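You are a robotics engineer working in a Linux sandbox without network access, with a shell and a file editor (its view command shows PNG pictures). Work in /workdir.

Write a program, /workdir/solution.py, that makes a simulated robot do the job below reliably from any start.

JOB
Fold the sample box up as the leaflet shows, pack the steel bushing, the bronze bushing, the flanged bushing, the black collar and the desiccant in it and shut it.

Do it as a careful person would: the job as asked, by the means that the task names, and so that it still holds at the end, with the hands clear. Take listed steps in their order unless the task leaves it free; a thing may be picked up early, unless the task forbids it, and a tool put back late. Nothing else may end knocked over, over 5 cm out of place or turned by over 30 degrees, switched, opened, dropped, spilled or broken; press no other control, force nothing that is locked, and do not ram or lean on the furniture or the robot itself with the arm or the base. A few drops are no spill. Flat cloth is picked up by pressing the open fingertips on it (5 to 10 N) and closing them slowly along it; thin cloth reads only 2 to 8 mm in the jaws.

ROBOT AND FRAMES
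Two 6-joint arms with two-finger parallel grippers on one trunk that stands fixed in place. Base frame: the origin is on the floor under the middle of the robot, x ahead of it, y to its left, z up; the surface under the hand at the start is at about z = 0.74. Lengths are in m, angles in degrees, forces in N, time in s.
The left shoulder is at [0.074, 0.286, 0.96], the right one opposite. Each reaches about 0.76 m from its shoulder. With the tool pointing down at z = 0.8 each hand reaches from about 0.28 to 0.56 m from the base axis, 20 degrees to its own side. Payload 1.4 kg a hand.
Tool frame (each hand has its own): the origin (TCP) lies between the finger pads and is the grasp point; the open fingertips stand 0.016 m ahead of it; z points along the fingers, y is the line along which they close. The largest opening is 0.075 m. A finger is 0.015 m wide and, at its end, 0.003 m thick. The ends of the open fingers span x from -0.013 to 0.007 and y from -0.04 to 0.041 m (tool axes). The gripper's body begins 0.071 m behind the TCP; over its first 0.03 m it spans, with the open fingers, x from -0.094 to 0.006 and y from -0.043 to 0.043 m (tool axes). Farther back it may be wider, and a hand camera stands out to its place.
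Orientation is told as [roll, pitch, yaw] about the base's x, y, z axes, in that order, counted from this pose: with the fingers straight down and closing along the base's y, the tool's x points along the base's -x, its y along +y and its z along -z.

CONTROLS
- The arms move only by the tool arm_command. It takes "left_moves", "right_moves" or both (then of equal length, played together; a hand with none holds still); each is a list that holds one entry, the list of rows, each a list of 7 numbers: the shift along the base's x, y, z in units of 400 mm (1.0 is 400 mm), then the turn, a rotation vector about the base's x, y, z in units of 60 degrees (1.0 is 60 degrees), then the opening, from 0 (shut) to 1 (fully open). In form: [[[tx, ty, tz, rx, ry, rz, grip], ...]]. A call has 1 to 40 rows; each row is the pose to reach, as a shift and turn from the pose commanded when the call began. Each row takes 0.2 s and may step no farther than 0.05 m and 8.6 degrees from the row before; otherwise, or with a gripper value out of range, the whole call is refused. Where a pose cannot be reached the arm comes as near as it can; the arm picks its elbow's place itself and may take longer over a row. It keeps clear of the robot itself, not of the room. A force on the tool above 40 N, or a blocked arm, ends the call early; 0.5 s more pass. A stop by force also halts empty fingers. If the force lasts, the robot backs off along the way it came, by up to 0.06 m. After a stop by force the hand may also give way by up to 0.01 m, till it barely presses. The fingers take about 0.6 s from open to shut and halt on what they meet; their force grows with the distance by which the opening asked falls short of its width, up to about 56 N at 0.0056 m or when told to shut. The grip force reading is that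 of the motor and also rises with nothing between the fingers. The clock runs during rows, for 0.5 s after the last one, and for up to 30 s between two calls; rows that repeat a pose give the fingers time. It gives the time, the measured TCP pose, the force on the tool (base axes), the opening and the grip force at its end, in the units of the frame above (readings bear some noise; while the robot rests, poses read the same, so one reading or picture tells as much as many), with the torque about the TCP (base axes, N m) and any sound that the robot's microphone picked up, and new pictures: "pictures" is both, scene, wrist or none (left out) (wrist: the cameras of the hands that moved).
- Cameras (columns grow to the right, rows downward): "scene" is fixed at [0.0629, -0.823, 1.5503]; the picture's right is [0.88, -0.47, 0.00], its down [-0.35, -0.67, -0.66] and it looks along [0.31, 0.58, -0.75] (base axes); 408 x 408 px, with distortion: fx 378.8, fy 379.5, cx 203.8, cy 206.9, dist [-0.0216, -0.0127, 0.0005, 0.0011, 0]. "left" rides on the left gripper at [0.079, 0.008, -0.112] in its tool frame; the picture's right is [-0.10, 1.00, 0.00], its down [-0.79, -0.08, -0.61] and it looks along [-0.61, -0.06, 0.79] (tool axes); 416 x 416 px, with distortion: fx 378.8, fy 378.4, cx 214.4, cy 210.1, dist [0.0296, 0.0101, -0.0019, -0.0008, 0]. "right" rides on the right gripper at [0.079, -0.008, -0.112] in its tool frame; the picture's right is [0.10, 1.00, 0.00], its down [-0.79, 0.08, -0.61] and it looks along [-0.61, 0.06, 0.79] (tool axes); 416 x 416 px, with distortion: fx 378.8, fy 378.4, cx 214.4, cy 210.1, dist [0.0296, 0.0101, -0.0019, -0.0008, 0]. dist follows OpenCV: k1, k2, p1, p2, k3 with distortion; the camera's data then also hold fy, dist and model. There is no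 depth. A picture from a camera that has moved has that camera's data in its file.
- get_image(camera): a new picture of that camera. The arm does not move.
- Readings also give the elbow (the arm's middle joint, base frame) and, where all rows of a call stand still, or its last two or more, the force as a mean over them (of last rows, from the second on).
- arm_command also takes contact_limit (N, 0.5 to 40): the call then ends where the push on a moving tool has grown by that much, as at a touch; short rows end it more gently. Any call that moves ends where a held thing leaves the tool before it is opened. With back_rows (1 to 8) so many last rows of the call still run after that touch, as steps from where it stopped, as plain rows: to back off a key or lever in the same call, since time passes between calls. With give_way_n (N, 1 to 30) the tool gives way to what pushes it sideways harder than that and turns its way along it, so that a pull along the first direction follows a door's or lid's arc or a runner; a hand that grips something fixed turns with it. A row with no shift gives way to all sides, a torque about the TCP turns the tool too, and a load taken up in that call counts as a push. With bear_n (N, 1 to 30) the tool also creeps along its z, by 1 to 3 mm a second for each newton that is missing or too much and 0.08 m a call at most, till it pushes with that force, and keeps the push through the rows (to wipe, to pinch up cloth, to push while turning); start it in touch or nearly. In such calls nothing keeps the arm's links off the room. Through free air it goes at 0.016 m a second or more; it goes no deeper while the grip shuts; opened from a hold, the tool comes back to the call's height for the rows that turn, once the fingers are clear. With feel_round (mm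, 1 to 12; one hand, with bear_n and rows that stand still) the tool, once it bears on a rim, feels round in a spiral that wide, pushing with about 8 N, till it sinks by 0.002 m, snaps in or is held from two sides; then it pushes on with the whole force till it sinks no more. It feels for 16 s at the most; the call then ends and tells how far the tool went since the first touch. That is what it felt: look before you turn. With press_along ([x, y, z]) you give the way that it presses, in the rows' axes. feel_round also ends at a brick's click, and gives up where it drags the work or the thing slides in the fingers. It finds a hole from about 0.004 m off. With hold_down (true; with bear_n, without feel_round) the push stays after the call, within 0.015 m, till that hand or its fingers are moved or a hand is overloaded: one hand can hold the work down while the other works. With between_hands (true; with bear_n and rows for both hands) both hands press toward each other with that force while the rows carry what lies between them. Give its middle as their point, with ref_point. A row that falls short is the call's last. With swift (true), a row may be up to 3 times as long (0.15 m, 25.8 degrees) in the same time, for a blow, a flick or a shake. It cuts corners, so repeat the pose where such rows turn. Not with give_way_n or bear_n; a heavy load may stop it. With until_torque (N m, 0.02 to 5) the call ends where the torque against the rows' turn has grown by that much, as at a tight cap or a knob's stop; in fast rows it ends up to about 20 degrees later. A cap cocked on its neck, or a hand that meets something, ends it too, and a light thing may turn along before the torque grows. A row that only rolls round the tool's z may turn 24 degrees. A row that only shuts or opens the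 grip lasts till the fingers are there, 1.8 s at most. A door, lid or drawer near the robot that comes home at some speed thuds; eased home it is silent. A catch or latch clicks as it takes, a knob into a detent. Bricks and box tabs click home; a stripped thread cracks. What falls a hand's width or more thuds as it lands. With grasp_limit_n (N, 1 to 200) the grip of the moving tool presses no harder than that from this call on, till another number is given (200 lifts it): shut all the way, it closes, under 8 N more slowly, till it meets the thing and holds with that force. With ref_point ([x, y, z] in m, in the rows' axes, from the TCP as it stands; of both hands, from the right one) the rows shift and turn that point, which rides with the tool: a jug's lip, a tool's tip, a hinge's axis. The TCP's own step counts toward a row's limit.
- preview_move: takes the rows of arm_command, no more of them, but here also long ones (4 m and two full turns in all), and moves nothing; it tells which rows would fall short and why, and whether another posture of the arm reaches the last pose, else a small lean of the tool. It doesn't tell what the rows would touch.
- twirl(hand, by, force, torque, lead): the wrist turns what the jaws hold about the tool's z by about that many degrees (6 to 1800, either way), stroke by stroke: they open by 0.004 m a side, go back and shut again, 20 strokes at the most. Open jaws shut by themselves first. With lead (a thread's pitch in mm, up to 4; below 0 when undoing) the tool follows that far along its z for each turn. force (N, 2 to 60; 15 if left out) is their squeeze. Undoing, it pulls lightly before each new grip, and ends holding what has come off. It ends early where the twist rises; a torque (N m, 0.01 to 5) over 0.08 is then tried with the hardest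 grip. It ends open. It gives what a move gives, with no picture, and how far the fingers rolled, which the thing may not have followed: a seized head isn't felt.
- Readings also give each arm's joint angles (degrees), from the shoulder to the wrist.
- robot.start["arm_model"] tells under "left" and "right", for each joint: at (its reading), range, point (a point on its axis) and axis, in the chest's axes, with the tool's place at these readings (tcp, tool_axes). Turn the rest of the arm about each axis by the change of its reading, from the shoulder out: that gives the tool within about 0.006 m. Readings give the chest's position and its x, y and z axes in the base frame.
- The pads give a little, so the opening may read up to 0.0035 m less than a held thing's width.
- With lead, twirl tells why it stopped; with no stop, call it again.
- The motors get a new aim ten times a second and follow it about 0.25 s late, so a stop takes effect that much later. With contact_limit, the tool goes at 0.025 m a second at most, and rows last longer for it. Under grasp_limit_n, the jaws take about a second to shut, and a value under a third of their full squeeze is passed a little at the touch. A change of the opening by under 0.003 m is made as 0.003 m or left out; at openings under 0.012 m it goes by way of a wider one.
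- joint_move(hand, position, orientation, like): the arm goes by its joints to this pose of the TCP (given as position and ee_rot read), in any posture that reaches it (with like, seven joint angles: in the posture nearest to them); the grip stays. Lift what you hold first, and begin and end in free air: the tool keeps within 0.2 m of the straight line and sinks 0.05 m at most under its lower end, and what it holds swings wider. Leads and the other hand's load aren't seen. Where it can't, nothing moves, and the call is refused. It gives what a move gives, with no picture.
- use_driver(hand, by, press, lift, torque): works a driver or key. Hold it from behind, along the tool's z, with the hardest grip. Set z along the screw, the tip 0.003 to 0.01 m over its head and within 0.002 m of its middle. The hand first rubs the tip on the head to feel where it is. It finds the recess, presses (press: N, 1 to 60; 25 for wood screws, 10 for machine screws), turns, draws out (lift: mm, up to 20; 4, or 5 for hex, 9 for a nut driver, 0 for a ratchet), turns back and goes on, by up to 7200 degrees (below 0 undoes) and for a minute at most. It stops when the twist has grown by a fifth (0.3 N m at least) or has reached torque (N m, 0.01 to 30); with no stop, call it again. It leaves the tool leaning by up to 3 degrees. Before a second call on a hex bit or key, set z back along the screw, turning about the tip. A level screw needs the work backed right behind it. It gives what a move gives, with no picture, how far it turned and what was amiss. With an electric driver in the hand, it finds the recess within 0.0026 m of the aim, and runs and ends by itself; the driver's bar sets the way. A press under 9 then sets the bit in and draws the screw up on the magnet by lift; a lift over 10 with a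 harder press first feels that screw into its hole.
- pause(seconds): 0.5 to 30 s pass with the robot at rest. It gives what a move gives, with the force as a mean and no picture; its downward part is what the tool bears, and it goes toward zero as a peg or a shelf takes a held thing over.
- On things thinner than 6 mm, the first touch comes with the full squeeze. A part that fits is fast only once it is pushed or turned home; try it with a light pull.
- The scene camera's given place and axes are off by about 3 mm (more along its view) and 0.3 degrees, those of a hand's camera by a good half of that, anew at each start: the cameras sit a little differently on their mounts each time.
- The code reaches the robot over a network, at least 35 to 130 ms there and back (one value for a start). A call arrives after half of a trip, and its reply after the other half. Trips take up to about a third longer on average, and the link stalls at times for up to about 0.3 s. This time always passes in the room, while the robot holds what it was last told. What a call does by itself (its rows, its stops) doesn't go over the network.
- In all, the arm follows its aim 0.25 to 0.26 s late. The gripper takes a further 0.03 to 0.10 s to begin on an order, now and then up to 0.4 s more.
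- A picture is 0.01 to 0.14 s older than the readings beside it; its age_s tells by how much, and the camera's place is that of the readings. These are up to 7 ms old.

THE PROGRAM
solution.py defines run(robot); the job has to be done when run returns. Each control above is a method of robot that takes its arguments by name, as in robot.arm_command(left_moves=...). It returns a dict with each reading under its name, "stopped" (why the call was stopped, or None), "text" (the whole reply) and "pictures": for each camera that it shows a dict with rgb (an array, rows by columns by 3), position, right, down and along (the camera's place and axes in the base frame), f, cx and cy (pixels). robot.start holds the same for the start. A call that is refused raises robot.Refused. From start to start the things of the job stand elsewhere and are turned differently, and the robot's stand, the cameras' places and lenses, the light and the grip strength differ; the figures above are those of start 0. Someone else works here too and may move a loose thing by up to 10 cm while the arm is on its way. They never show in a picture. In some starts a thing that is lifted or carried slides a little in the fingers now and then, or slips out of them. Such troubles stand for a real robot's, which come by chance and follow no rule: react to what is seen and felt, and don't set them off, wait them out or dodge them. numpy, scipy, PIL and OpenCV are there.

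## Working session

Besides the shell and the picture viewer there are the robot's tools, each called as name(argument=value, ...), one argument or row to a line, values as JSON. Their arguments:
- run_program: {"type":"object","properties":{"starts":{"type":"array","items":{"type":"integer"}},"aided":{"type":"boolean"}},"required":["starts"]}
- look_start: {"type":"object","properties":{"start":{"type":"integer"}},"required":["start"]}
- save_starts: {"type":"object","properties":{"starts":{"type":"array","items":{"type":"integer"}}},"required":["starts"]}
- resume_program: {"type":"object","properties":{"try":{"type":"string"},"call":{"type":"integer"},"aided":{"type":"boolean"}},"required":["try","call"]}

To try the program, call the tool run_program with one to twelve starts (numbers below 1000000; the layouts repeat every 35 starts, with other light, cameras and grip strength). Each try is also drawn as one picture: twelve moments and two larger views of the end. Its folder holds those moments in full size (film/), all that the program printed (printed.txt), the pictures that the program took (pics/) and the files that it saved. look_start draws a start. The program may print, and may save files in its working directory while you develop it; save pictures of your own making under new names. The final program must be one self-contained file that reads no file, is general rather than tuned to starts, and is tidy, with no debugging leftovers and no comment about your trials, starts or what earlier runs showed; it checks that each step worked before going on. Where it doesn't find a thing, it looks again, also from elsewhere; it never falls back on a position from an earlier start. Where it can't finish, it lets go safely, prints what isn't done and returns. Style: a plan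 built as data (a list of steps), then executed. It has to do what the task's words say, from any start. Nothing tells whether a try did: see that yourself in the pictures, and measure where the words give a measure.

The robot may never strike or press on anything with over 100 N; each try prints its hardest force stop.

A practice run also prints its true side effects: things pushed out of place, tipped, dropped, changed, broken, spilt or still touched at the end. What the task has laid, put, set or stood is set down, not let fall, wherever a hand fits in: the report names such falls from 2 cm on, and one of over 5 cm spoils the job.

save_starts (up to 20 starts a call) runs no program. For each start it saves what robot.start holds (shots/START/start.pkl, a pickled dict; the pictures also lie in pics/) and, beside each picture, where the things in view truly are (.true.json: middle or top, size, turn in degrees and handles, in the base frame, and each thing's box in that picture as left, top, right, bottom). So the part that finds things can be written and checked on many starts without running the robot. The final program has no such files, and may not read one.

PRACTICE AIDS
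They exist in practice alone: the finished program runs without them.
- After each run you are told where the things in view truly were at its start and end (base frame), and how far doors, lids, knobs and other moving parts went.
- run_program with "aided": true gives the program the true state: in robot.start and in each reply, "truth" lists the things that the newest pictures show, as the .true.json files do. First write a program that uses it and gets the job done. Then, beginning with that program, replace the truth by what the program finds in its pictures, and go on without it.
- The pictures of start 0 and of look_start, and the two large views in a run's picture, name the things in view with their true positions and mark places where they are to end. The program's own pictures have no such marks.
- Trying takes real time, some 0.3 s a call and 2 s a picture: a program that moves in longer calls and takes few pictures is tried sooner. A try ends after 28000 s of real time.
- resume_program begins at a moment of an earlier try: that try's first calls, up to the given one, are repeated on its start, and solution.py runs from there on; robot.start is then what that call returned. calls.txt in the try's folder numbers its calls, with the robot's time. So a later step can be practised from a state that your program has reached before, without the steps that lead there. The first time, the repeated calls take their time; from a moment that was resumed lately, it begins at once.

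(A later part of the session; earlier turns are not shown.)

run_program(
  starts=[31,32,35,68,69,41,48,36],
  aided=true,
)

```text
start 31: the program ran to its end; ended at 3315 s after 1282 calls; force stops 0; side effects: none; picture: runs/111_start31/film.png
truly, at the start (base frame, m): sample box middle [0.414, -0.119, 0.741], turned 148.0 degrees; steel bushing middle [0.407, 0.137, 0.75], turned -97.0 degrees; sample box inside top [0.413, -0.12, 0.743], turned 148.0 degrees; bronze bushing middle [0.654, 0.118, 0.75], turned -25.0 degrees; flanged bushing middle [0.502, 0.284, 0.75], turned -65.0 degrees; black collar middle [0.49, 0.194, 0.748], turned 87.0 degrees; desiccant middle [0.381, 0.206, 0.75], turned -153.0 degrees; sample box right side middle [0.311, -0.056, 0.741], turned to 0.0 degrees (shut 90.0, open 0.0); sample box right back ear middle [0.257, -0.145, 0.741], turned to 0.0 degrees (shut 90.0, open 0.0); sample box right front ear middle [0.368, 0.036, 0.741], turned to -0.0 degrees (shut 90.0, open 0.0); sample box back wall middle [0.359, -0.208, 0.741], turned to -0.0 degrees (shut 90.0, open 0.0); sample box right lid wing middle [0.211, -0.238, 0.741], turned to 0.0 degrees (shut 90.0, open 0.0); sample box front wall middle [0.469, -0.029, 0.741], turned to -0.0 degrees (shut 90.0, open 0.0); sample box wall top middle [0.483, -0.006, 0.741], turned to -0.0 degrees (shut 90.0, open 0.0); sample box inner wall middle [0.497, 0.016, 0.741], turned to -0.0 degrees (shut 90.0, open 0.0); sample box lid middle [0.306, -0.293, 0.741], turned to -0.0 degrees (shut 90.0, open 0.0)
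truly, at the end (base frame, m): sample box middle [0.402, -0.225, 0.741], turned -179.0 degrees; steel bushing middle [0.393, -0.199, 0.753], turned -134.0 degrees; flanged bushing middle [0.425, -0.257, 0.753], turned -168.0 degrees; desiccant middle [0.344, -0.2, 0.753], turned 135.0 degrees; sample box right back ear middle [0.333, -0.304, 0.765], turned to 90.7 degrees (shut 90.0, open 0.0); sample box back wall middle [0.403, -0.307, 0.765], turned to 88.7 degrees (shut 90.0, open 0.0); sample box right lid wing middle [0.309, -0.23, 0.767], turned to 87.7 degrees (shut 90.0, open 0.0); sample box right side middle [0.305, -0.227, 0.765], turned to 89.6 degrees (shut 90.0, open 0.0); sample box lid middle [0.402, -0.231, 0.785], turned to 93.8 degrees (shut 90.0, open 0.0); sample box wall top middle [0.4, -0.146, 0.789], turned to 81.6 degrees (shut 90.0, open 0.0); sample box left side middle [0.498, -0.223, 0.765], turned to 89.6 degrees (shut 90.0, open 0.0); sample box inner wall middle [0.4, -0.15, 0.766], turned to 97.4 degrees (shut 90.0, open 0.0); sample box front wall middle [0.4, -0.143, 0.765], turned to 89.4 degrees (shut 90.0, open 0.0)
truly, parts that move: sample box right side turns from 90 (shut) to 0 (open) degrees: 0 at the start, 0 to 141.4 on the way, 89.6 at the end; sample box right back ear turns from 90 (shut) to 0 (open) degrees: 0 at the start, -14.5 to 139.4 on the way, 90.7 at the end; sample box right front ear turns from 90 (shut) to 0 (open) degrees: -0 at the start, -14.5 to 140.1 on the way, 89.6 at the end; sample box back wall turns from 90 (shut) to 0 (open) degrees: -0 at the start, -0.4 to 90.5 on the way, 88.7 at the end; sample box right lid wing turns from 90 (shut) to 0 (open) degrees: 0 at the start, 0 to 142.1 on the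 way, 87.7 at the end; sample box front wall turns from 90 (shut) to 0 (open) degrees: -0 at the start, -0.9 to 90.6 on the way, 89.4 at the end; sample box wall top turns from 90 (shut) to 0 (open) degrees: -0 at the start, -0.1 to 82.7 on the way, 81.6 at the end; sample box inner wall turns from 90 (shut) to 0 (open) degrees: -0 at the start, -0.8 to 122.5 on the way, 97.4 at the end
15: the near wing does not stay up
t3314 cpu84 |402 -225 1.1 0| fr=89 top=82 in=97 bk=89 lid=94 fl=86 ns=90 nfe=90 nbe=91 nw=88 fs=90 ffe=90 fbe=91 fw=88

start 32: the program ran to its end; ended at 2510 s after 955 calls; force stops 0; side effects: none; picture: runs/111_start32/film.png
truly, at the start (base frame, m): sample box middle [0.382, -0.256, 0.741], turned -172.0 degrees; steel bushing middle [0.268, 0.098, 0.75], turned -40.0 degrees; sample box inside top [0.382, -0.257, 0.743], turned -172.0 degrees; bronze bushing middle [0.516, 0.017, 0.75], turned -110.0 degrees; flanged bushing middle [0.572, 0.117, 0.75], turned 25.0 degrees; black collar middle [0.588, -0.007, 0.748], turned 123.0 degrees; desiccant middle [0.315, 0.185, 0.75], turned 156.0 degrees; sample box front wall middle [0.367, -0.151, 0.741], turned to -0.0 degrees (shut 90.0, open 0.0); sample box wall top middle [0.364, -0.125, 0.741], turned to -0.0 degrees (shut 90.0, open 0.0); sample box inner wall middle [0.36, -0.099, 0.741], turned to 0.0 degrees (shut 90.0, open 0.0); sample box right front ear middle [0.248, -0.166, 0.741], turned to -0.0 degrees (shut 90.0, open 0.0); sample box right side middle [0.263, -0.272, 0.741], turned to 0.0 degrees (shut 90.0, open 0.0); sample box left front ear middle [0.486, -0.133, 0.741], turned to -0.0 degrees (shut 90.0, open 0.0); sample box left side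 middle [0.501, -0.24, 0.741], turned to 0.0 degrees (shut 90.0, open 0.0); sample box back wall middle [0.396, -0.36, 0.741], turned to -0.0 degrees (shut 90.0, open 0.0); sample box right back ear middle [0.277, -0.376, 0.741], turned to 0.0 degrees (shut 90.0, open 0.0)
truly, at the end (base frame, m): sample box middle [0.382, -0.234, 0.741], turned -180.0 degrees; bronze bushing middle [0.436, -0.21, 0.753], turned -169.0 degrees; desiccant middle [0.332, -0.208, 0.753], turned 91.0 degrees; sample box right back ear middle [0.312, -0.312, 0.765], turned to 89.5 degrees (shut 90.0, open 0.0); sample box back wall middle [0.382, -0.316, 0.765], turned to 89.6 degrees (shut 90.0, open 0.0); sample box lid middle [0.382, -0.239, 0.785], turned to 92.9 degrees (shut 90.0, open 0.0); sample box right lid wing middle [0.29, -0.237, 0.767], turned to 87.8 degrees (shut 90.0, open 0.0); sample box right side middle [0.286, -0.234, 0.765], turned to 89.8 degrees (shut 90.0, open 0.0); sample box left side middle [0.479, -0.234, 0.765], turned to 89.8 degrees (shut 90.0, open 0.0); sample box wall top middle [0.382, -0.156, 0.788], turned to 94.9 degrees (shut 90.0, open 0.0); sample box inner wall middle [0.382, -0.159, 0.765], turned to 84.2 degrees (shut 90.0, open 0.0); sample box front wall middle [0.382, -0.152, 0.765], turned to 89.4 degrees (shut 90.0, open 0.0)
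truly, parts that move: sample box front wall turns from 90 (shut) to 0 (open) degrees: -0 at the start, -0.2 to 90.7 on the way, 89.4 at the end; sample box wall top turns from 90 (shut) to 0 (open) degrees: -0 at the start, -0.1 to 128.1 on the way, 94.9 at the end; sample box inner wall turns from 90 (shut) to 0 (open) degrees: 0 at the start, -0.7 to 109.3 on the way, 84.2 at the end; sample box right front ear turns from 90 (shut) to 0 (open) degrees: -0 at the start, -25.3 to 139.4 on the way, 89.6 at the end; sample box right side turns from 90 (shut) to 0 (open) degrees: 0 at the start, 0 to 145.1 on the way, 89.8 at the end; sample box left front ear turns from 90 (shut) to 0 (open) degrees: -0 at the start, -11.1 to 139.7 on the way, 89.6 at the end; sample box left side turns from 90 (shut) to 0 (open) degrees: 0 at the start, 0 to 141.4 on the way, 89.8 at the end; sample box back wall turns from 90 (shut) to 0 (open) degrees: -0 at the start, -0.9 to 90.4 on the way, 89.6 at the end
t2510 cpu64 |382 -234 -0.0 0| fr=89 top=95 in=84 bk=90 lid=93 fl=87 ns=90 nfe=90 nbe=90 nw=88 fs=90 ffe=90 fbe=90 fw=88

start 35: the program ran to its end; ended at 2453 s after 925 calls; force stops 0; side effects: none; picture: runs/111_start35/film.png
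truly, at the start (base frame, m): sample box middle [0.381, -0.292, 0.741], turned 169.0 degrees; steel bushing middle [0.461, 0.037, 0.75], turned -98.0 degrees; sample box inside top [0.381, -0.293, 0.743], turned 169.0 degrees; bronze bushing middle [0.49, -0.059, 0.75], turned 61.0 degrees; flanged bushing middle [0.338, 0.009, 0.75], turned -151.0 degrees; black collar middle [0.26, 0.018, 0.748], turned 171.0 degrees; desiccant middle [0.666, -0.082, 0.75], turned -46.0 degrees; sample box right front ear middle [0.285, -0.163, 0.741], turned to -0.0 degrees (shut 90.0, open 0.0); sample box right side middle [0.264, -0.268, 0.741], turned to 0.0 degrees (shut 90.0, open 0.0); sample box front wall middle [0.402, -0.189, 0.741], turned to -0.0 degrees (shut 90.0, open 0.0); sample box wall top middle [0.407, -0.162, 0.741], turned to -0.0 degrees (shut 90.0, open 0.0); sample box inner wall middle [0.412, -0.136, 0.741], turned to 0.0 degrees (shut 90.0, open 0.0); sample box right back ear middle [0.243, -0.371, 0.741], turned to 0.0 degrees (shut 90.0, open 0.0); sample box back wall middle [0.361, -0.395, 0.741], turned to -0.0 degrees (shut 90.0, open 0.0); sample box left front ear middle [0.52, -0.21, 0.741], turned to -0.0 degrees (shut 90.0, open 0.0); sample box left side middle [0.499, -0.315, 0.741], turned to 0.0 degrees (shut 90.0, open 0.0)
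truly, at the end (base frame, m): steel bushing middle [0.39, -0.205, 0.753], turned -100.0 degrees; bronze bushing middle [0.445, -0.204, 0.753], turned 42.0 degrees; flanged bushing middle [0.422, -0.262, 0.753], turned 144.0 degrees; desiccant middle [0.341, -0.203, 0.753], turned -66.0 degrees; sample box right back ear middle [0.328, -0.308, 0.765], turned to 89.9 degrees (shut 90.0, open 0.0); sample box back wall middle [0.398, -0.311, 0.765], turned to 88.9 degrees (shut 90.0, open 0.0); sample box right lid wing middle [0.306, -0.233, 0.767], turned to 87.7 degrees (shut 90.0, open 0.0); sample box right side middle [0.302, -0.229, 0.765], turned to 89.5 degrees (shut 90.0, open 0.0); sample box lid middle [0.398, -0.235, 0.785], turned to 93.5 degrees (shut 90.0, open 0.0); sample box left side middle [0.495, -0.23, 0.765], turned to 89.5 degrees (shut 90.0, open 0.0); sample box inner wall middle [0.399, -0.155, 0.766], turned to 92.0 degrees (shut 90.0, open 0.0); sample box left front ear middle [0.466, -0.151, 0.765], turned to 89.6 degrees (shut 90.0, open 0.0); leaflet middle [0.698, -0.393, 0.873], turned -96.0 degrees
truly, parts that move: sample box right front ear turns from 90 (shut) to 0 (open) degrees: -0 at the start, -16.7 to 138.7 on the way, 89.6 at the end; sample box right side turns from 90 (shut) to 0 (open) degrees: 0 at the start, 0 to 142 on the way, 89.5 at the end; sample box front wall turns from 90 (shut) to 0 (open) degrees: -0 at the start, -1 to 90.7 on the way, 89.4 at the end; sample box wall top turns from 90 (shut) to 0 (open) degrees: -0 at the start, -0.1 to 89.9 on the way, 87.1 at the end; sample box inner wall turns from 90 (shut) to 0 (open) degrees: 0 at the start, -1.2 to 122.6 on the way, 92 at the end; sample box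 right back ear turns from 90 (shut) to 0 (open) degrees: 0 at the start, -16.7 to 139 on the way, 89.9 at the end; sample box back wall turns from 90 (shut) to 0 (open) degrees: -0 at the start, -0.5 to 88.9 on the way, 88.9 at the end; sample box left front ear turns from 90 (shut) to 0 (open) degrees: -0 at the start, -9.9 to 139 on the way, 89.6 at the end
t2452 cpu72 |398 -229 -0.3 0| fr=89 top=87 in=92 bk=89 lid=94 fl=86 ns=90 nfe=90 nbe=90 nw=88 fs=90 ffe=90 fbe=90 fw=88

start 68: the program ran to its end; ended at 3360 s after 1289 calls; force stops 6, the hardest at 43 N; side effects: desiccant was let fall 3 cm into its place; picture: runs/111_start68/film.png
truly, at the start (base frame, m): sample box middle [0.369, -0.282, 0.741], turned 175.0 degrees; steel bushing middle [0.371, 0.169, 0.75], turned 85.0 degrees; sample box inside top [0.369, -0.284, 0.743], turned 175.0 degrees; bronze bushing middle [0.411, -0.073, 0.75], turned -29.0 degrees; flanged bushing middle [0.502, 0.06, 0.75], turned -174.0 degrees; black collar middle [0.305, -0.048, 0.748], turned 125.0 degrees; desiccant middle [0.392, 0.085, 0.75], turned -80.0 degrees; sample box front wall middle [0.378, -0.177, 0.741], turned to -0.0 degrees (shut 90.0, open 0.0); sample box right side middle [0.249, -0.271, 0.741], turned to 0.0 degrees (shut 90.0, open 0.0); sample box wall top middle [0.381, -0.151, 0.741], turned to -0.0 degrees (shut 90.0, open 0.0); sample box back wall middle [0.359, -0.387, 0.741], turned to -0.0 degrees (shut 90.0, open 0.0); sample box left side middle [0.488, -0.293, 0.741], turned to 0.0 degrees (shut 90.0, open 0.0); sample box right front ear middle [0.259, -0.164, 0.741], turned to -0.0 degrees (shut 90.0, open 0.0); sample box inner wall middle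 [0.383, -0.124, 0.741], turned to 0.0 degrees (shut 90.0, open 0.0); sample box left front ear middle [0.498, -0.186, 0.741], turned to -0.0 degrees (shut 90.0, open 0.0); sample box right back ear middle [0.24, -0.376, 0.741], turned to 0.0 degrees (shut 90.0, open 0.0)
truly, at the end (base frame, m): sample box middle [0.414, -0.218, 0.741], turned 155.0 degrees; steel bushing middle [0.428, -0.17, 0.753], turned 13.0 degrees; sample box inside top [0.414, -0.219, 0.743], turned 155.0 degrees; bronze bushing middle [0.452, -0.203, 0.753], turned 117.0 degrees; flanged bushing middle [0.497, -0.205, 0.753], turned -180.0 degrees; black collar middle [0.392, -0.203, 0.751], turned 104.0 degrees; desiccant middle [0.376, -0.133, 0.762], turned -26.0 degrees; sample box lid flap middle [0.304, -0.451, 0.846], turned to 77.2 degrees (shut 90.0, open 0.0); sample box lid middle [0.332, -0.392, 0.795], turned to -2.1 degrees (shut 90.0, open 0.0); sample box right lid wing middle [0.249, -0.347, 0.813], turned to 85.5 degrees (shut 90.0, open 0.0); sample box left lid wing middle [0.418, -0.428, 0.813], turned to 86.1 degrees (shut 90.0, open 0.0); sample box back wall middle [0.37, -0.31, 0.752], turned to 26.9 degrees (shut 90.0, open 0.0); sample box right back ear middle [0.316, -0.261, 0.765], turned to 82.7 degrees (shut 90.0, open 0.0); sample box left back ear middle [0.443, -0.321, 0.765], turned to 83.1 degrees (shut 90.0, open 0.0); sample box right side middle [0.327, -0.176, 0.765], turned to 89.3 degrees (shut 90.0, open 0.0); sample box left side middle [0.502, -0.259, 0.765], turned to 89.4 degrees (shut 90.0, open 0.0)
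truly, parts that move: sample box front wall turns from 90 (shut) to 0 (open) degrees: -0 at the start, -1.1 to 90.7 on the way, 89.4 at the end; sample box right side turns from 90 (shut) to 0 (open) degrees: 0 at the start, 0 to 144.3 on the way, 89.3 at the end; sample box wall top turns from 90 (shut) to 0 (open) degrees: -0 at the start, -0.1 to 92.6 on the way, 91.3 at the end; sample box back wall turns from 90 (shut) to 0 (open) degrees: -0 at the start, -0.4 to 43.7 on the way, 26.9 at the end; sample box left side turns from 90 (shut) to 0 (open) degrees: 0 at the start, 0 to 146.8 on the way, 89.4 at the end; sample box right front ear turns from 90 (shut) to 0 (open) degrees: -0 at the start, -23 to 138.1 on the way, 89.6 at the end; sample box inner wall turns from 90 (shut) to 0 (open) degrees: 0 at the start, -0.4 to 123.5 on the way, 87.8 at the end; sample box left front ear turns from 90 (shut) to 0 (open) degrees: -0 at the start, -25.6 to 139.4 on the way, 89.6 at the end
26: the left hand has missed the front wall
26: the left hand has missed the front wall
FAILED 26 shut the lid
t3359 cpu129 |414 -218 -25.4 0| fr=89 top=91 in=88 bk=27 lid=-2 fl=77 ns=89 nfe=90 nbe=83 nw=86 fs=89 ffe=90 fbe=83 fw=86

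start 69: the program ran to its end; ended at 3147 s after 1185 calls; force stops 0; side effects: none; picture: runs/111_start69/film.png
truly, at the start (base frame, m): sample box middle [0.407, -0.271, 0.741], turned -170.0 degrees; steel bushing middle [0.327, -0.066, 0.75], turned -66.0 degrees; sample box inside top [0.407, -0.273, 0.743], turned -170.0 degrees; bronze bushing middle [0.478, 0.116, 0.75], turned 13.0 degrees; flanged bushing middle [0.53, 0.003, 0.75], turned 57.0 degrees; black collar middle [0.578, -0.077, 0.748], turned 94.0 degrees; desiccant middle [0.665, 0.015, 0.75], turned 141.0 degrees; sample box right side middle [0.289, -0.291, 0.741], turned to 0.0 degrees (shut 90.0, open 0.0); sample box right front ear middle [0.271, -0.185, 0.741], turned to -0.0 degrees (shut 90.0, open 0.0); sample box front wall middle [0.39, -0.167, 0.741], turned to -0.0 degrees (shut 90.0, open 0.0); sample box wall top middle [0.385, -0.141, 0.741], turned to -0.0 degrees (shut 90.0, open 0.0); sample box right back ear middle [0.306, -0.394, 0.741], turned to 0.0 degrees (shut 90.0, open 0.0); sample box inner wall middle [0.381, -0.115, 0.741], turned to 0.0 degrees (shut 90.0, open 0.0); sample box back wall middle [0.425, -0.375, 0.741], turned to -0.0 degrees (shut 90.0, open 0.0); sample box left side middle [0.526, -0.251, 0.741], turned to 0.0 degrees (shut 90.0, open 0.0); sample box left front ear middle [0.508, -0.145, 0.741], turned to -0.0 degrees (shut 90.0, open 0.0)
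truly, at the end (base frame, m): sample box middle [0.4, -0.228, 0.741], turned -179.0 degrees; desiccant middle [0.346, -0.203, 0.753], turned 79.0 degrees; sample box right back ear middle [0.331, -0.308, 0.765], turned to 89.5 degrees (shut 90.0, open 0.0); sample box back wall middle [0.401, -0.311, 0.765], turned to 88.9 degrees (shut 90.0, open 0.0); sample box right lid wing middle [0.308, -0.233, 0.767], turned to 87.7 degrees (shut 90.0, open 0.0); sample box right side middle [0.304, -0.229, 0.765], turned to 89.5 degrees (shut 90.0, open 0.0); sample box lid middle [0.401, -0.234, 0.785], turned to 93.5 degrees (shut 90.0, open 0.0); sample box left back ear middle [0.471, -0.306, 0.765], turned to 89.5 degrees (shut 90.0, open 0.0); sample box left lid wing middle [0.493, -0.231, 0.767], turned to 87.7 degrees (shut 90.0, open 0.0); sample box wall top middle [0.4, -0.15, 0.788], turned to 90.7 degrees (shut 90.0, open 0.0); sample box left side middle [0.497, -0.228, 0.765], turned to 89.5 degrees (shut 90.0, open 0.0); sample box inner wall middle [0.4, -0.154, 0.765], turned to 88.4 degrees (shut 90.0, open 0.0); sample box front wall middle [0.4, -0.147, 0.765], turned to 89.4 degrees (shut 90.0, open 0.0)
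truly, parts that move: sample box right side turns from 90 (shut) to 0 (open) degrees: 0 at the start, 0 to 141 on the way, 89.5 at the end; sample box right front ear turns from 90 (shut) to 0 (open) degrees: -0 at the start, -13.5 to 137.8 on the way, 89.6 at the end; sample box front wall turns from 90 (shut) to 0 (open) degrees: -0 at the start, -0.3 to 90.7 on the way, 89.4 at the end; sample box wall top turns from 90 (shut) to 0 (open) degrees: -0 at the start, -0.1 to 97.4 on the way, 90.7 at the end; sample box right back ear turns from 90 (shut) to 0 (open) degrees: 0 at the start, -13.5 to 139.3 on the way, 89.5 at the end; sample box inner wall turns from 90 (shut) to 0 (open) degrees: 0 at the start, -1.1 to 109.4 on the way, 88.4 at the end; sample box back wall turns from 90 (shut) to 0 (open) degrees: -0 at the start, -0.5 to 90.5 on the way, 88.9 at the end; sample box left side turns from 90 (shut) to 0 (open) degrees: 0 at the start, 0 to 146 on the way, 89.5 at the end
6: the far side does not stay up
t3146 cpu77 |400 -228 0.3 0| fr=89 top=91 in=88 bk=89 lid=94 fl=86 ns=90 nfe=90 nbe=90 nw=88 fs=90 ffe=90 fbe=90 fw=88

start 41: the program ran to its end; ended at 2618 s after 1001 calls; force stops 0; side effects: none; picture: runs/111_start41/film.png
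truly, at the start (base frame, m): sample box middle [0.402, -0.214, 0.741], turned -159.0 degrees; steel bushing middle [0.522, 0.094, 0.75], turned -5.0 degrees; sample box inside top [0.403, -0.216, 0.743], turned -159.0 degrees; bronze bushing middle [0.579, 0.191, 0.75], turned -66.0 degrees; flanged bushing middle [0.457, 0.203, 0.75], turned 62.0 degrees; black collar middle [0.41, 0.043, 0.748], turned -161.0 degrees; desiccant middle [0.265, 0.078, 0.75], turned -136.0 degrees; sample box wall top middle [0.356, -0.09, 0.741], turned to -0.0 degrees (shut 90.0, open 0.0); sample box front wall middle [0.365, -0.115, 0.741], turned to -0.0 degrees (shut 90.0, open 0.0); sample box inner wall middle [0.347, -0.066, 0.741], turned to 0.0 degrees (shut 90.0, open 0.0); sample box right front ear middle [0.252, -0.156, 0.741], turned to -0.0 degrees (shut 90.0, open 0.0); sample box right side middle [0.29, -0.256, 0.741], turned to 0.0 degrees (shut 90.0, open 0.0); sample box left front ear middle [0.477, -0.071, 0.741], turned to -0.0 degrees (shut 90.0, open 0.0); sample box left side middle [0.515, -0.172, 0.741], turned to 0.0 degrees (shut 90.0, open 0.0); sample box back wall middle [0.439, -0.313, 0.741], turned to -0.0 degrees (shut 90.0, open 0.0); sample box right back ear middle [0.327, -0.354, 0.741], turned to 0.0 degrees (shut 90.0, open 0.0)
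truly, at the end (base frame, m): sample box middle [0.394, -0.229, 0.741], turned -177.0 degrees; steel bushing middle [0.392, -0.203, 0.753], turned -138.0 degrees; flanged bushing middle [0.417, -0.261, 0.753], turned -13.0 degrees; black collar middle [0.362, -0.26, 0.751], turned 102.0 degrees; sample box right back ear middle [0.328, -0.311, 0.765], turned to 89.5 degrees (shut 90.0, open 0.0); sample box back wall middle [0.398, -0.311, 0.765], turned to 88.4 degrees (shut 90.0, open 0.0); sample box right lid wing middle [0.301, -0.238, 0.767], turned to 87.8 degrees (shut 90.0, open 0.0); sample box right side middle [0.297, -0.234, 0.765], turned to 89.8 degrees (shut 90.0, open 0.0); sample box lid middle [0.394, -0.235, 0.785], turned to 94.1 degrees (shut 90.0, open 0.0); sample box wall top middle [0.39, -0.151, 0.788], turned to 94.9 degrees (shut 90.0, open 0.0); sample box left side middle [0.49, -0.224, 0.765], turned to 89.8 degrees (shut 90.0, open 0.0); sample box inner wall middle [0.39, -0.154, 0.765], turned to 84.3 degrees (shut 90.0, open 0.0); sample box front wall middle [0.39, -0.147, 0.765], turned to 89.4 degrees (shut 90.0, open 0.0)
truly, parts that move: sample box wall top turns from 90 (shut) to 0 (open) degrees: -0 at the start, -0 to 126.1 on the way, 94.9 at the end; sample box front wall turns from 90 (shut) to 0 (open) degrees: -0 at the start, -0.4 to 90.7 on the way, 89.4 at the end; sample box inner wall turns from 90 (shut) to 0 (open) degrees: 0 at the start, -0.9 to 109 on the way, 84.3 at the end; sample box right front ear turns from 90 (shut) to 0 (open) degrees: -0 at the start, -24.3 to 138.7 on the way, 89.6 at the end; sample box right side turns from 90 (shut) to 0 (open) degrees: 0 at the start, 0 to 144.7 on the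 way, 89.8 at the end; sample box left front ear turns from 90 (shut) to 0 (open) degrees: -0 at the start, -12 to 137.8 on the way, 89.6 at the end; sample box left side turns from 90 (shut) to 0 (open) degrees: 0 at the start, 0 to 141.8 on the way, 89.8 at the end; sample box back wall turns from 90 (shut) to 0 (open) degrees: -0 at the start, -0.7 to 88.4 on the way, 88.4 at the end
t2617 cpu68 |394 -229 2.9 0| fr=89 top=95 in=84 bk=88 lid=94 fl=86 ns=90 nfe=90 nbe=90 nw=88 fs=90 ffe=90 fbe=90 fw=88

start 48: the program ran to its end; ended at 2753 s after 1008 calls; force stops 1, the hardest at 40 N; side effects: none; picture: runs/111_start48/film.png
truly, at the start (base frame, m): sample box middle [0.483, -0.102, 0.741], turned -169.0 degrees; steel bushing middle [0.308, 0.07, 0.75], turned 27.0 degrees; sample box inside top [0.483, -0.104, 0.743], turned -169.0 degrees; bronze bushing middle [0.284, 0.165, 0.75], turned 36.0 degrees; flanged bushing middle [0.456, 0.194, 0.75], turned -178.0 degrees; black collar middle [0.428, 0.098, 0.748], turned -8.0 degrees; desiccant middle [0.372, 0.194, 0.75], turned -167.0 degrees; sample box right front ear middle [0.344, -0.021, 0.741], turned to -0.0 degrees (shut 90.0, open 0.0); sample box right side middle [0.365, -0.126, 0.741], turned to 0.0 degrees (shut 90.0, open 0.0); sample box front wall middle [0.462, 0.001, 0.741], turned to -0.0 degrees (shut 90.0, open 0.0); sample box wall top middle [0.457, 0.027, 0.741], turned to -0.0 degrees (shut 90.0, open 0.0); sample box inner wall middle [0.452, 0.053, 0.741], turned to 0.0 degrees (shut 90.0, open 0.0); sample box right back ear middle [0.386, -0.229, 0.741], turned to 0.0 degrees (shut 90.0, open 0.0); sample box back wall middle [0.504, -0.206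, 0.741], turned to -0.0 degrees (shut 90.0, open 0.0); sample box left front ear middle [0.579, 0.027, 0.741], turned to -0.0 degrees (shut 90.0, open 0.0); sample box right lid wing middle [0.417, -0.328, 0.741], turned to 0.0 degrees (shut 90.0, open 0.0)
truly, at the end (base frame, m): sample box middle [0.397, -0.227, 0.741], turned 180.0 degrees; steel bushing middle [0.398, -0.202, 0.753], turned -30.0 degrees; flanged bushing middle [0.425, -0.259, 0.753], turned 93.0 degrees; desiccant middle [0.349, -0.199, 0.753], turned 123.0 degrees; sample box right back ear middle [0.327, -0.305, 0.765], turned to 89.5 degrees (shut 90.0, open 0.0); sample box back wall middle [0.397, -0.309, 0.765], turned to 89.0 degrees (shut 90.0, open 0.0); sample box right lid wing middle [0.304, -0.23, 0.767], turned to 87.8 degrees (shut 90.0, open 0.0); sample box right side middle [0.301, -0.227, 0.765], turned to 89.8 degrees (shut 90.0, open 0.0); sample box lid middle [0.397, -0.233, 0.785], turned to 93.4 degrees (shut 90.0, open 0.0); sample box left side middle [0.494, -0.228, 0.765], turned to 89.8 degrees (shut 90.0, open 0.0); sample box wall top middle [0.398, -0.149, 0.788], turned to 94.8 degrees (shut 90.0, open 0.0); sample box inner wall middle [0.398, -0.153, 0.765], turned to 84.3 degrees (shut 90.0, open 0.0); sample box front wall middle [0.398, -0.145, 0.765], turned to 89.4 degrees (shut 90.0, open 0.0)
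truly, parts that move: sample box right front ear turns from 90 (shut) to 0 (open) degrees: -0 at the start, -20.4 to 138.7 on the way, 89.6 at the end; sample box right side turns from 90 (shut) to 0 (open) degrees: 0 at the start, 0 to 143.3 on the way, 89.8 at the end; sample box front wall turns from 90 (shut) to 0 (open) degrees: -0 at the start, -0.3 to 90.6 on the way, 89.4 at the end; sample box wall top turns from 90 (shut) to 0 (open) degrees: -0 at the start, -0 to 127.5 on the way, 94.8 at the end; sample box inner wall turns from 90 (shut) to 0 (open) degrees: 0 at the start, -1.4 to 109 on the way, 84.3 at the end; sample box right back ear turns from 90 (shut) to 0 (open) degrees: 0 at the start, -20.4 to 137.1 on the way, 89.5 at the end; sample box back wall turns from 90 (shut) to 0 (open) degrees: -0 at the start, -1.1 to 89.1 on the way, 89 at the end; sample box left front ear turns from 90 (shut) to 0 (open) degrees: -0 at the start, -24.4 to 138.4 on the way, 89.6 at the end
t2753 cpu66 |397 -227 -0.3 0| fr=89 top=95 in=84 bk=89 lid=93 fl=86 ns=90 nfe=90 nbe=90 nw=88 fs=90 ffe=90 fbe=90 fw=88

start 36: the program ran to its end; ended at 2727 s after 1049 calls; force stops 2, the hardest at 40 N; side effects: none; picture: runs/111_start36/film.png
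truly, at the start (base frame, m): sample box middle [0.434, -0.156, 0.741], turned 153.0 degrees; steel bushing middle [0.429, 0.216, 0.75], turned -69.0 degrees; sample box inside top [0.433, -0.157, 0.743], turned 153.0 degrees; bronze bushing middle [0.329, 0.265, 0.75], turned -7.0 degrees; flanged bushing middle [0.389, 0.115, 0.75], turned -10.0 degrees; black collar middle [0.444, 0.329, 0.748], turned -153.0 degrees; desiccant middle [0.3, 0.065, 0.75], turned 136.0 degrees; sample box right side middle [0.327, -0.102, 0.741], turned to 0.0 degrees (shut 90.0, open 0.0); sample box right front ear middle [0.375, -0.006, 0.741], turned to -0.0 degrees (shut 90.0, open 0.0); sample box right back ear middle [0.28, -0.195, 0.741], turned to 0.0 degrees (shut 90.0, open 0.0); sample box front wall middle [0.482, -0.062, 0.741], turned to -0.0 degrees (shut 90.0, open 0.0); sample box wall top middle [0.494, -0.038, 0.741], turned to -0.0 degrees (shut 90.0, open 0.0); sample box back wall middle [0.387, -0.25, 0.741], turned to -0.0 degrees (shut 90.0, open 0.0); sample box inner wall middle [0.506, -0.014, 0.741], turned to 0.0 degrees (shut 90.0, open 0.0); sample box right lid wing middle [0.242, -0.292, 0.741], turned to 0.0 degrees (shut 90.0, open 0.0); sample box lid middle [0.342, -0.339, 0.741], turned to 0.0 degrees (shut 90.0, open 0.0)
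truly, at the end (base frame, m): sample box middle [0.387, -0.226, 0.741], turned 177.0 degrees; steel bushing middle [0.39, -0.2, 0.753], turned -179.0 degrees; black collar middle [0.342, -0.254, 0.751], turned 80.0 degrees; sample box right back ear middle [0.312, -0.3, 0.765], turned to 89.5 degrees (shut 90.0, open 0.0); sample box back wall middle [0.382, -0.308, 0.765], turned to 89.0 degrees (shut 90.0, open 0.0); sample box lid middle [0.386, -0.232, 0.785], turned to 93.5 degrees (shut 90.0, open 0.0); sample box right lid wing middle [0.294, -0.224, 0.767], turned to 87.8 degrees (shut 90.0, open 0.0); sample box right side middle [0.29, -0.221, 0.765], turned to 89.8 degrees (shut 90.0, open 0.0); sample box left side middle [0.483, -0.231, 0.765], turned to 89.8 degrees (shut 90.0, open 0.0); sample box wall top middle [0.391, -0.148, 0.788], turned to 94.9 degrees (shut 90.0, open 0.0); sample box inner wall middle [0.391, -0.151, 0.765], turned to 84.3 degrees (shut 90.0, open 0.0); sample box front wall middle [0.391, -0.144, 0.765], turned to 89.4 degrees (shut 90.0, open 0.0)
truly, parts that move: sample box right side turns from 90 (shut) to 0 (open) degrees: 0 at the start, 0 to 145.2 on the way, 89.8 at the end; sample box right front ear turns from 90 (shut) to 0 (open) degrees: -0 at the start, -25.5 to 139.9 on the way, 89.6 at the end; sample box right back ear turns from 90 (shut) to 0 (open) degrees: 0 at the start, -25.5 to 138.8 on the way, 89.5 at the end; sample box front wall turns from 90 (shut) to 0 (open) degrees: -0 at the start, -0.9 to 90.6 on the way, 89.4 at the end; sample box wall top turns from 90 (shut) to 0 (open) degrees: -0 at the start, -0.1 to 118.6 on the way, 94.9 at the end; sample box back wall turns from 90 (shut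) to 0 (open) degrees: -0 at the start, -0.5 to 89 on the way, 89 at the end; sample box inner wall turns from 90 (shut) to 0 (open) degrees: 0 at the start, -1 to 109 on the way, 84.3 at the end; sample box right lid wing turns from 90 (shut) to 0 (open) degrees: 0 at the start, 0 to 145.7 on the way, 87.8 at the end
t2727 cpu68 |387 -226 -3.0 0| fr=89 top=95 in=84 bk=89 lid=94 fl=86 ns=90 nfe=90 nbe=90 nw=88 fs=90 ffe=90 fbe=90 fw=88
```

```bash
cd /workdir && wc -l p*.py dev.py && ls runs | tail -12 && grep -n "^ *[0-9]* .* call " runs/111_start68/log.txt | head -50
```

```text
    53 p0_head.py
   287 p1_arm.py
    80 p2_box.py
   409 p3_see.py
   211 p4_job.py
   313 p5_fold.py
   234 p6_shut.py
   219 p7_pack.py
    84 pre.py
    95 dev.py
  1985 total
110_start54
110_start60
110_start68
110_start69
111_start31
111_start32
111_start35
111_start36
111_start41
111_start48
111_start68
111_start69
1:   1 0 find the blank call 1 
2:  12 1 calibrate the right hand call 9 
4:  60 2 find the table's edge call 27 
5:  74 3 square the blank call 35 edge 0.222
9: 113 4 calibrate the left hand call 51 
11: 155 5 find the parts call 69 
21: 257 6 fold up the far side call 117 
30: 468 7 fold up the near side call 186 
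37: 666 8 fold in the near back ear call 241 
40: 713 9 fold in the near front ear call 257 
43: 761 10 fold in the far back ear call 273 
51: 893 11 fold in the far front ear call 326 
54: 937 12 crease the inner wall call 342 
64:1197 13 raise the front wall call 421 
71:1330 14 roll in and lock the inner wall call 470 
80:1540 15 fold up the near wing call 562 
92:1822 16 fold up the flap call 646 
101:2046 17 fold up the far wing call 715 
108:2209 18 raise the back wall call 769 
111:2272 19 press the front wall home call 792 
114:2306 20 pack the steel bushing call 807 
117:2336 21 pack the bronze bushing call 825 
122:2397 22 pack the flanged bushing call 862 
126:2444 23 pack the black collar call 890 
131:2506 24 pack the desiccant call 927 
190:3128 25 check the contents call 1201 
192:3143 26 shut the lid call 1208 
```

```bash
cd /workdir && cat p7_pack.py
```

```text
# ---------------------------------------------------------------- packing

def grasp(job, hand, name, xy, tilt, spare, floor=0, headings=None):
    """The best way for a hand, tilted so far, to stand round a part at xy with spare mm in the jaws; None if there is none."""
    part, best = PARTS[name], (3, None)
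    ahead, leeway = np.interp(tilt, [44, 51, 52], [4, -2, -8]), 0 if floor or tilt > 45 else 8 * MM
    for heading in headings or hand.arm.bearing(xy) + np.array([0, 15, -15, 30, -30, 50, -50, 70, -70, 90, -90]):
        z = floor + max(6 + (part.diameter - part.waist) / 4, 1.6 * (tilt - 45)) + 5.5 * sin(tilt) + ahead * cos(tilt)
        w = drawn_back(dict(p=np.array([*xy, TABLE + z * MM]), R=facing(heading, tilt), push=NONE), -ahead)
        beyond = dict(w, p=w['p'] + leeway * turn(Z, hand.arm.bearing(xy)) @ X)
        if hand.arm.reach([above(beyond, 66 if floor else 36), w]) == 2 and job.apart(hand, w):
            room = min(10, job.room(w, part.diameter + spare, name))
            best = max(best, (room, w), key=lambda entry: entry[0])
            if room == 10:
                break
    return best[1]


def in_the_way(job, xy):
    """Whether a part there would meet the box's front or the left hand at work on it."""
    return FAR_X - 0.13 < xy[0] < FAR_X + 0.15 and xy[1] < WALLED_Y + (0.22 if xy[0] < FAR_X + 0.02 else 0.19)


def free_spots(job, name, spots):
    """Those of the spots that leave room round a part, the roomiest first."""
    room = lambda xy: min([np.linalg.norm(xy - other) for n, other in job.parts.items() if n != name] + [0.12])
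    return sorted((xy for xy in np.array(spots) if room(xy) > 0.07), key=lambda xy: -room(xy))


def free_slots(job, name):
    """Places in the box that are clear of the packed parts and of the way of wings and flap, nearest to the part's own first."""
    radius, own = PARTS[name].diameter / 2, np.array(PARTS[name].slot)
    spots = own + 4 * np.mgrid[-28:29, -20:21].reshape(2, -1).T
    gaps = [np.linalg.norm(spots - job.box.local([*job.parts[n], TABLE])[:2], axis=1) - PARTS[n].diameter / 2 for n in job.packed]
    room = np.min([*gaps, 86 - np.abs(spots[:, 0]), 72 - np.abs(spots[:, 1] + 8)], 0) - radius
    order = np.argsort(np.linalg.norm(spots - own, axis=1) - 5 * np.minimum(room, 6))
    return [job.box.at(*spots[k], 0)[:2] for k in order if room[k] > 2][:24]


def plan_carry(job, name, goals, hands, floor=0):
    """A hand, how it takes the part, and how it sets it down at the first of the goals that it can; or None."""
    headings = [job.box.yaw + swing for swing in (0, 15, -15)] if floor else None
    for tilt in (0, 10, 20) if floor else (0, 10, 20, 30, 38, 44, 47, 49, 51, 52):
        for hand in hands:
            pick = grasp(job, hand, name, job.parts[name], tilt, 24)
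            for goal in goals if pick else []:
                place = grasp(job, hand, name, goal, tilt, 9 if floor else 20, floor, headings)
                if place:
                    return hand, pick, place, goal
    return None


def carry(job, name, hand, pick, place, goal, floor=0):
    """Takes a part to the goal. Gives whether it is seen to stand there; else its place is known anew or not at all."""
    part, xy, height = PARTS[name], job.parts[name], 72 if floor else 42
    job.alone(hand).travel(above(pick, 32, grip=part.diameter + 24), height=42, settle=1)
    seen = job.sight_part(hand, name, xy)
    del job.parts[name]
    if seen is None:
        return False
    if np.linalg.norm(seen - xy) > 0.008:
        job.parts[name] = seen
        return False
    pick = dict(pick, p=pick['p'] + [*(seen - xy), 0], rough=True)
    hand.move(above(pick, 20), dict(pick, rows=3), settle=1)
    for _ in range(2):
        hand.jaws(0, 40)
        if hand.arm.width > part.waist + 4:            # on the flange
            hand.jaws(part.diameter + 12)
            pick = above(pick, 5)
            hand.move(dict(pick, rows=3), settle=1)
    try:
        hand.pinch(40, part.waist - 5, part.waist + 4, name)
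        hand.travel(above(place, height - (place['p'][2] - TABLE) / MM), height, settle=1)
        hand.move(above(place, 8), settle=1)
    except Trouble:
        if hand.arm.width > part.waist - 5 and np.linalg.norm(hand.arm.pose()[0] - pick['p']) > 0.01:
            hand.travel(pick, height)
        hand.jaws(part.diameter + 8)
        hand.move(above(hand.here(), 50, rough=True))
        return False
    hand.persist(dict(place, push=-1.5 * Z, at=0, rows=3), dict(rows=2), dict(push=NONE, rows=2))
    hand.persist(dict(grip=part.waist + (9 if floor else 20), rows=5))
    hand.persist(above(place, 62 if floor else 40, rough=True, rows=4))
    seen = job.sight_part(hand, name, goal, floor)
    if seen is not None:
        job.parts[name] = seen
    return seen is not None and np.linalg.norm(seen - goal) < 0.02


def rake(job, name):
    """Draws a part that is too far off to be grasped nearer, under the fingertips of the left hand laid on its side."""
    hand, xy = job.alone(job.left), job.parts[name]
    bearing = hand.arm.bearing(xy)
    near = -turn(Z, bearing) @ X

    def on(stance, mm):
        return dict(p=[*xy, TABLE + (PARTS[name].height + 2) * MM] + mm * MM * near, R=facing(bearing, stance[0]) @ turn(Z, stance[1]), grip=0)

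    stances = [(tilt, roll) for tilt in (52, 56, 60, 64) for roll in (90, -90)]
    stance, n = hand.choose(stances, lambda stance: [above(on(stance, 4), 26), on(stance, 4), on(stance, 50)])
    if n < 3:
        raise Trouble(f'the {name} is out of reach')
    hand.travel(above(on(stance, 4), 12), height=46, settle=1)
    hand.bear(on(stance, 4), 5)
    hand.persist(dict(on(stance, 50), push=2 * near - 5 * Z), dict(push=NONE, rows=2), above(on(stance, 50), 40), step=0.006)
    job.parts[name] = xy + 0.04 * near[:2]


def clear_the_way(job):
    """Finds the parts, and sets aside those that stand where the box's front is to be worked on."""
    spots = [(x, y) for y in np.arange(0.04, 0.3, 0.04) for x in np.arange(0.32, 0.55, 0.04)]
    job.survey()
    for name in PARTS:
        for _ in range(5):
            if name in job.parts and in_the_way(job, job.parts[name]):
                plan = plan_carry(job, name, free_spots(job, name, spots), [job.left])
                if plan and not carry(job, name, *plan) and name not in job.parts:
                    job.survey()


def look_inside(job):
    """Notes which parts stand in the box."""
    hand, box = job.alone(job.right), job.box
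    poses = list(job.viewpoints(hand, box.at(0, 0, 20), 0.25))
    inside = job.spot_parts([job.view_from(hand, w) for w in poses[:3]], list(PARTS), TABLE + CARD * MM)
    job.parts = {**{name: xy for name, xy in job.parts.items() if name not in job.packed}, **inside}
    job.packed = list(inside)


def pack(job, name):
    """The right hand puts the part in its place; a part beyond its reach is first set down nearer."""
    relay = [(x, y) for x in np.arange(0.36, 0.47, 0.025) for y in np.arange(-0.06, 0.07, 0.025) if np.hypot(x - 0.06, y + 0.3) < 0.47]
    for _ in range(10):
        if name not in job.parts:
            look_inside(job)
        if name in job.packed:
            return
        if name not in job.parts:
            job.survey()
        if name not in job.parts:
            raise Trouble(f'the {name} is not to be seen')
        plan = plan_carry(job, name, free_slots(job, name), [job.right], CARD)
        if plan:
            if carry(job, name, *plan, CARD):
                return job.packed.append(name)
            if name in job.parts and job.in_box(job.parts[name]):
                del job.parts[name]
            continue
        plan = plan_carry(job, name, free_spots(job, name, relay), [job.left, job.right])
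        if plan:
            carry(job, name, *plan)
        else:
            rake(job, name)
    raise Trouble(f'the {name} does not get into the box')


def check_contents(job):
    look_inside(job)
    for name in PARTS:
        if name not in job.packed:
            pack(job, name)


def clear_hands(job):
    job.park(job.left)
    job.park(job.right)


# ---------------------------------------------------------------- the plan

PLAN = [
    ('find the blank', find_blank),
    ('calibrate the right hand', calibrate, 'right'),
    ("find the table's edge", find_table_edge),
    ('square the blank', place_box, 'far', FLAT_Y),
    ('calibrate the left hand', calibrate, 'left'),
    ('find the parts', clear_the_way),
    *[(f'fold up the {side} side', fold_up, f'{side} side', FLAT_Y) for side in ('far', 'near')],
    *[(f'fold in the {side} {end} ear', fold_ear, side, end) for side in ('near', 'far') for end in ('back', 'front')],
    ('crease the inner wall', fold_up, 'inner', FLAT_Y),
    ('raise the front wall', fold_up, 'front', FLAT_Y),
    ('roll in and lock the inner wall', lock_front),
    ('fold up the near wing', fold_wing, 'near wing'),
    ('fold up the flap', fold_up, 'flap', WALLED_Y),
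    ('fold up the far wing', fold_up, 'far wing', WALLED_Y),
    ('raise the back wall', raise_back),
    ('press the front wall home', press_home),
    *[(f'pack the {name}', pack, name) for name in PARTS],
    ('check the contents', check_contents),
    ('shut the lid', close_lid),
    ('take the hands clear', clear_hands),
]


def attempt(job, step, arguments, tries=3):
    """Does a step; after a trouble it lets go, looks at the box and begins the step anew. Gives the last trouble, if it fails."""
    trouble = None
    for _ in range(tries):
        try:
            if trouble and step not in (find_blank, calibrate):
                job.expect(8, 3)
                job.look(job.right, 3)
            return step(job, *arguments)
        except (Trouble, job.robot.Refused) as error:
            trouble = error
            job.let_go()
    return trouble


def run(robot):
    job = Job(robot)
    for number, (_, step, *arguments) in enumerate(PLAN):
        trouble = attempt(job, step, arguments)
        if trouble:
            print(f'Stopped: {trouble}. Not done: ' + '; '.join(entry[0] for entry in PLAN[number:]) + '.')
            return
```

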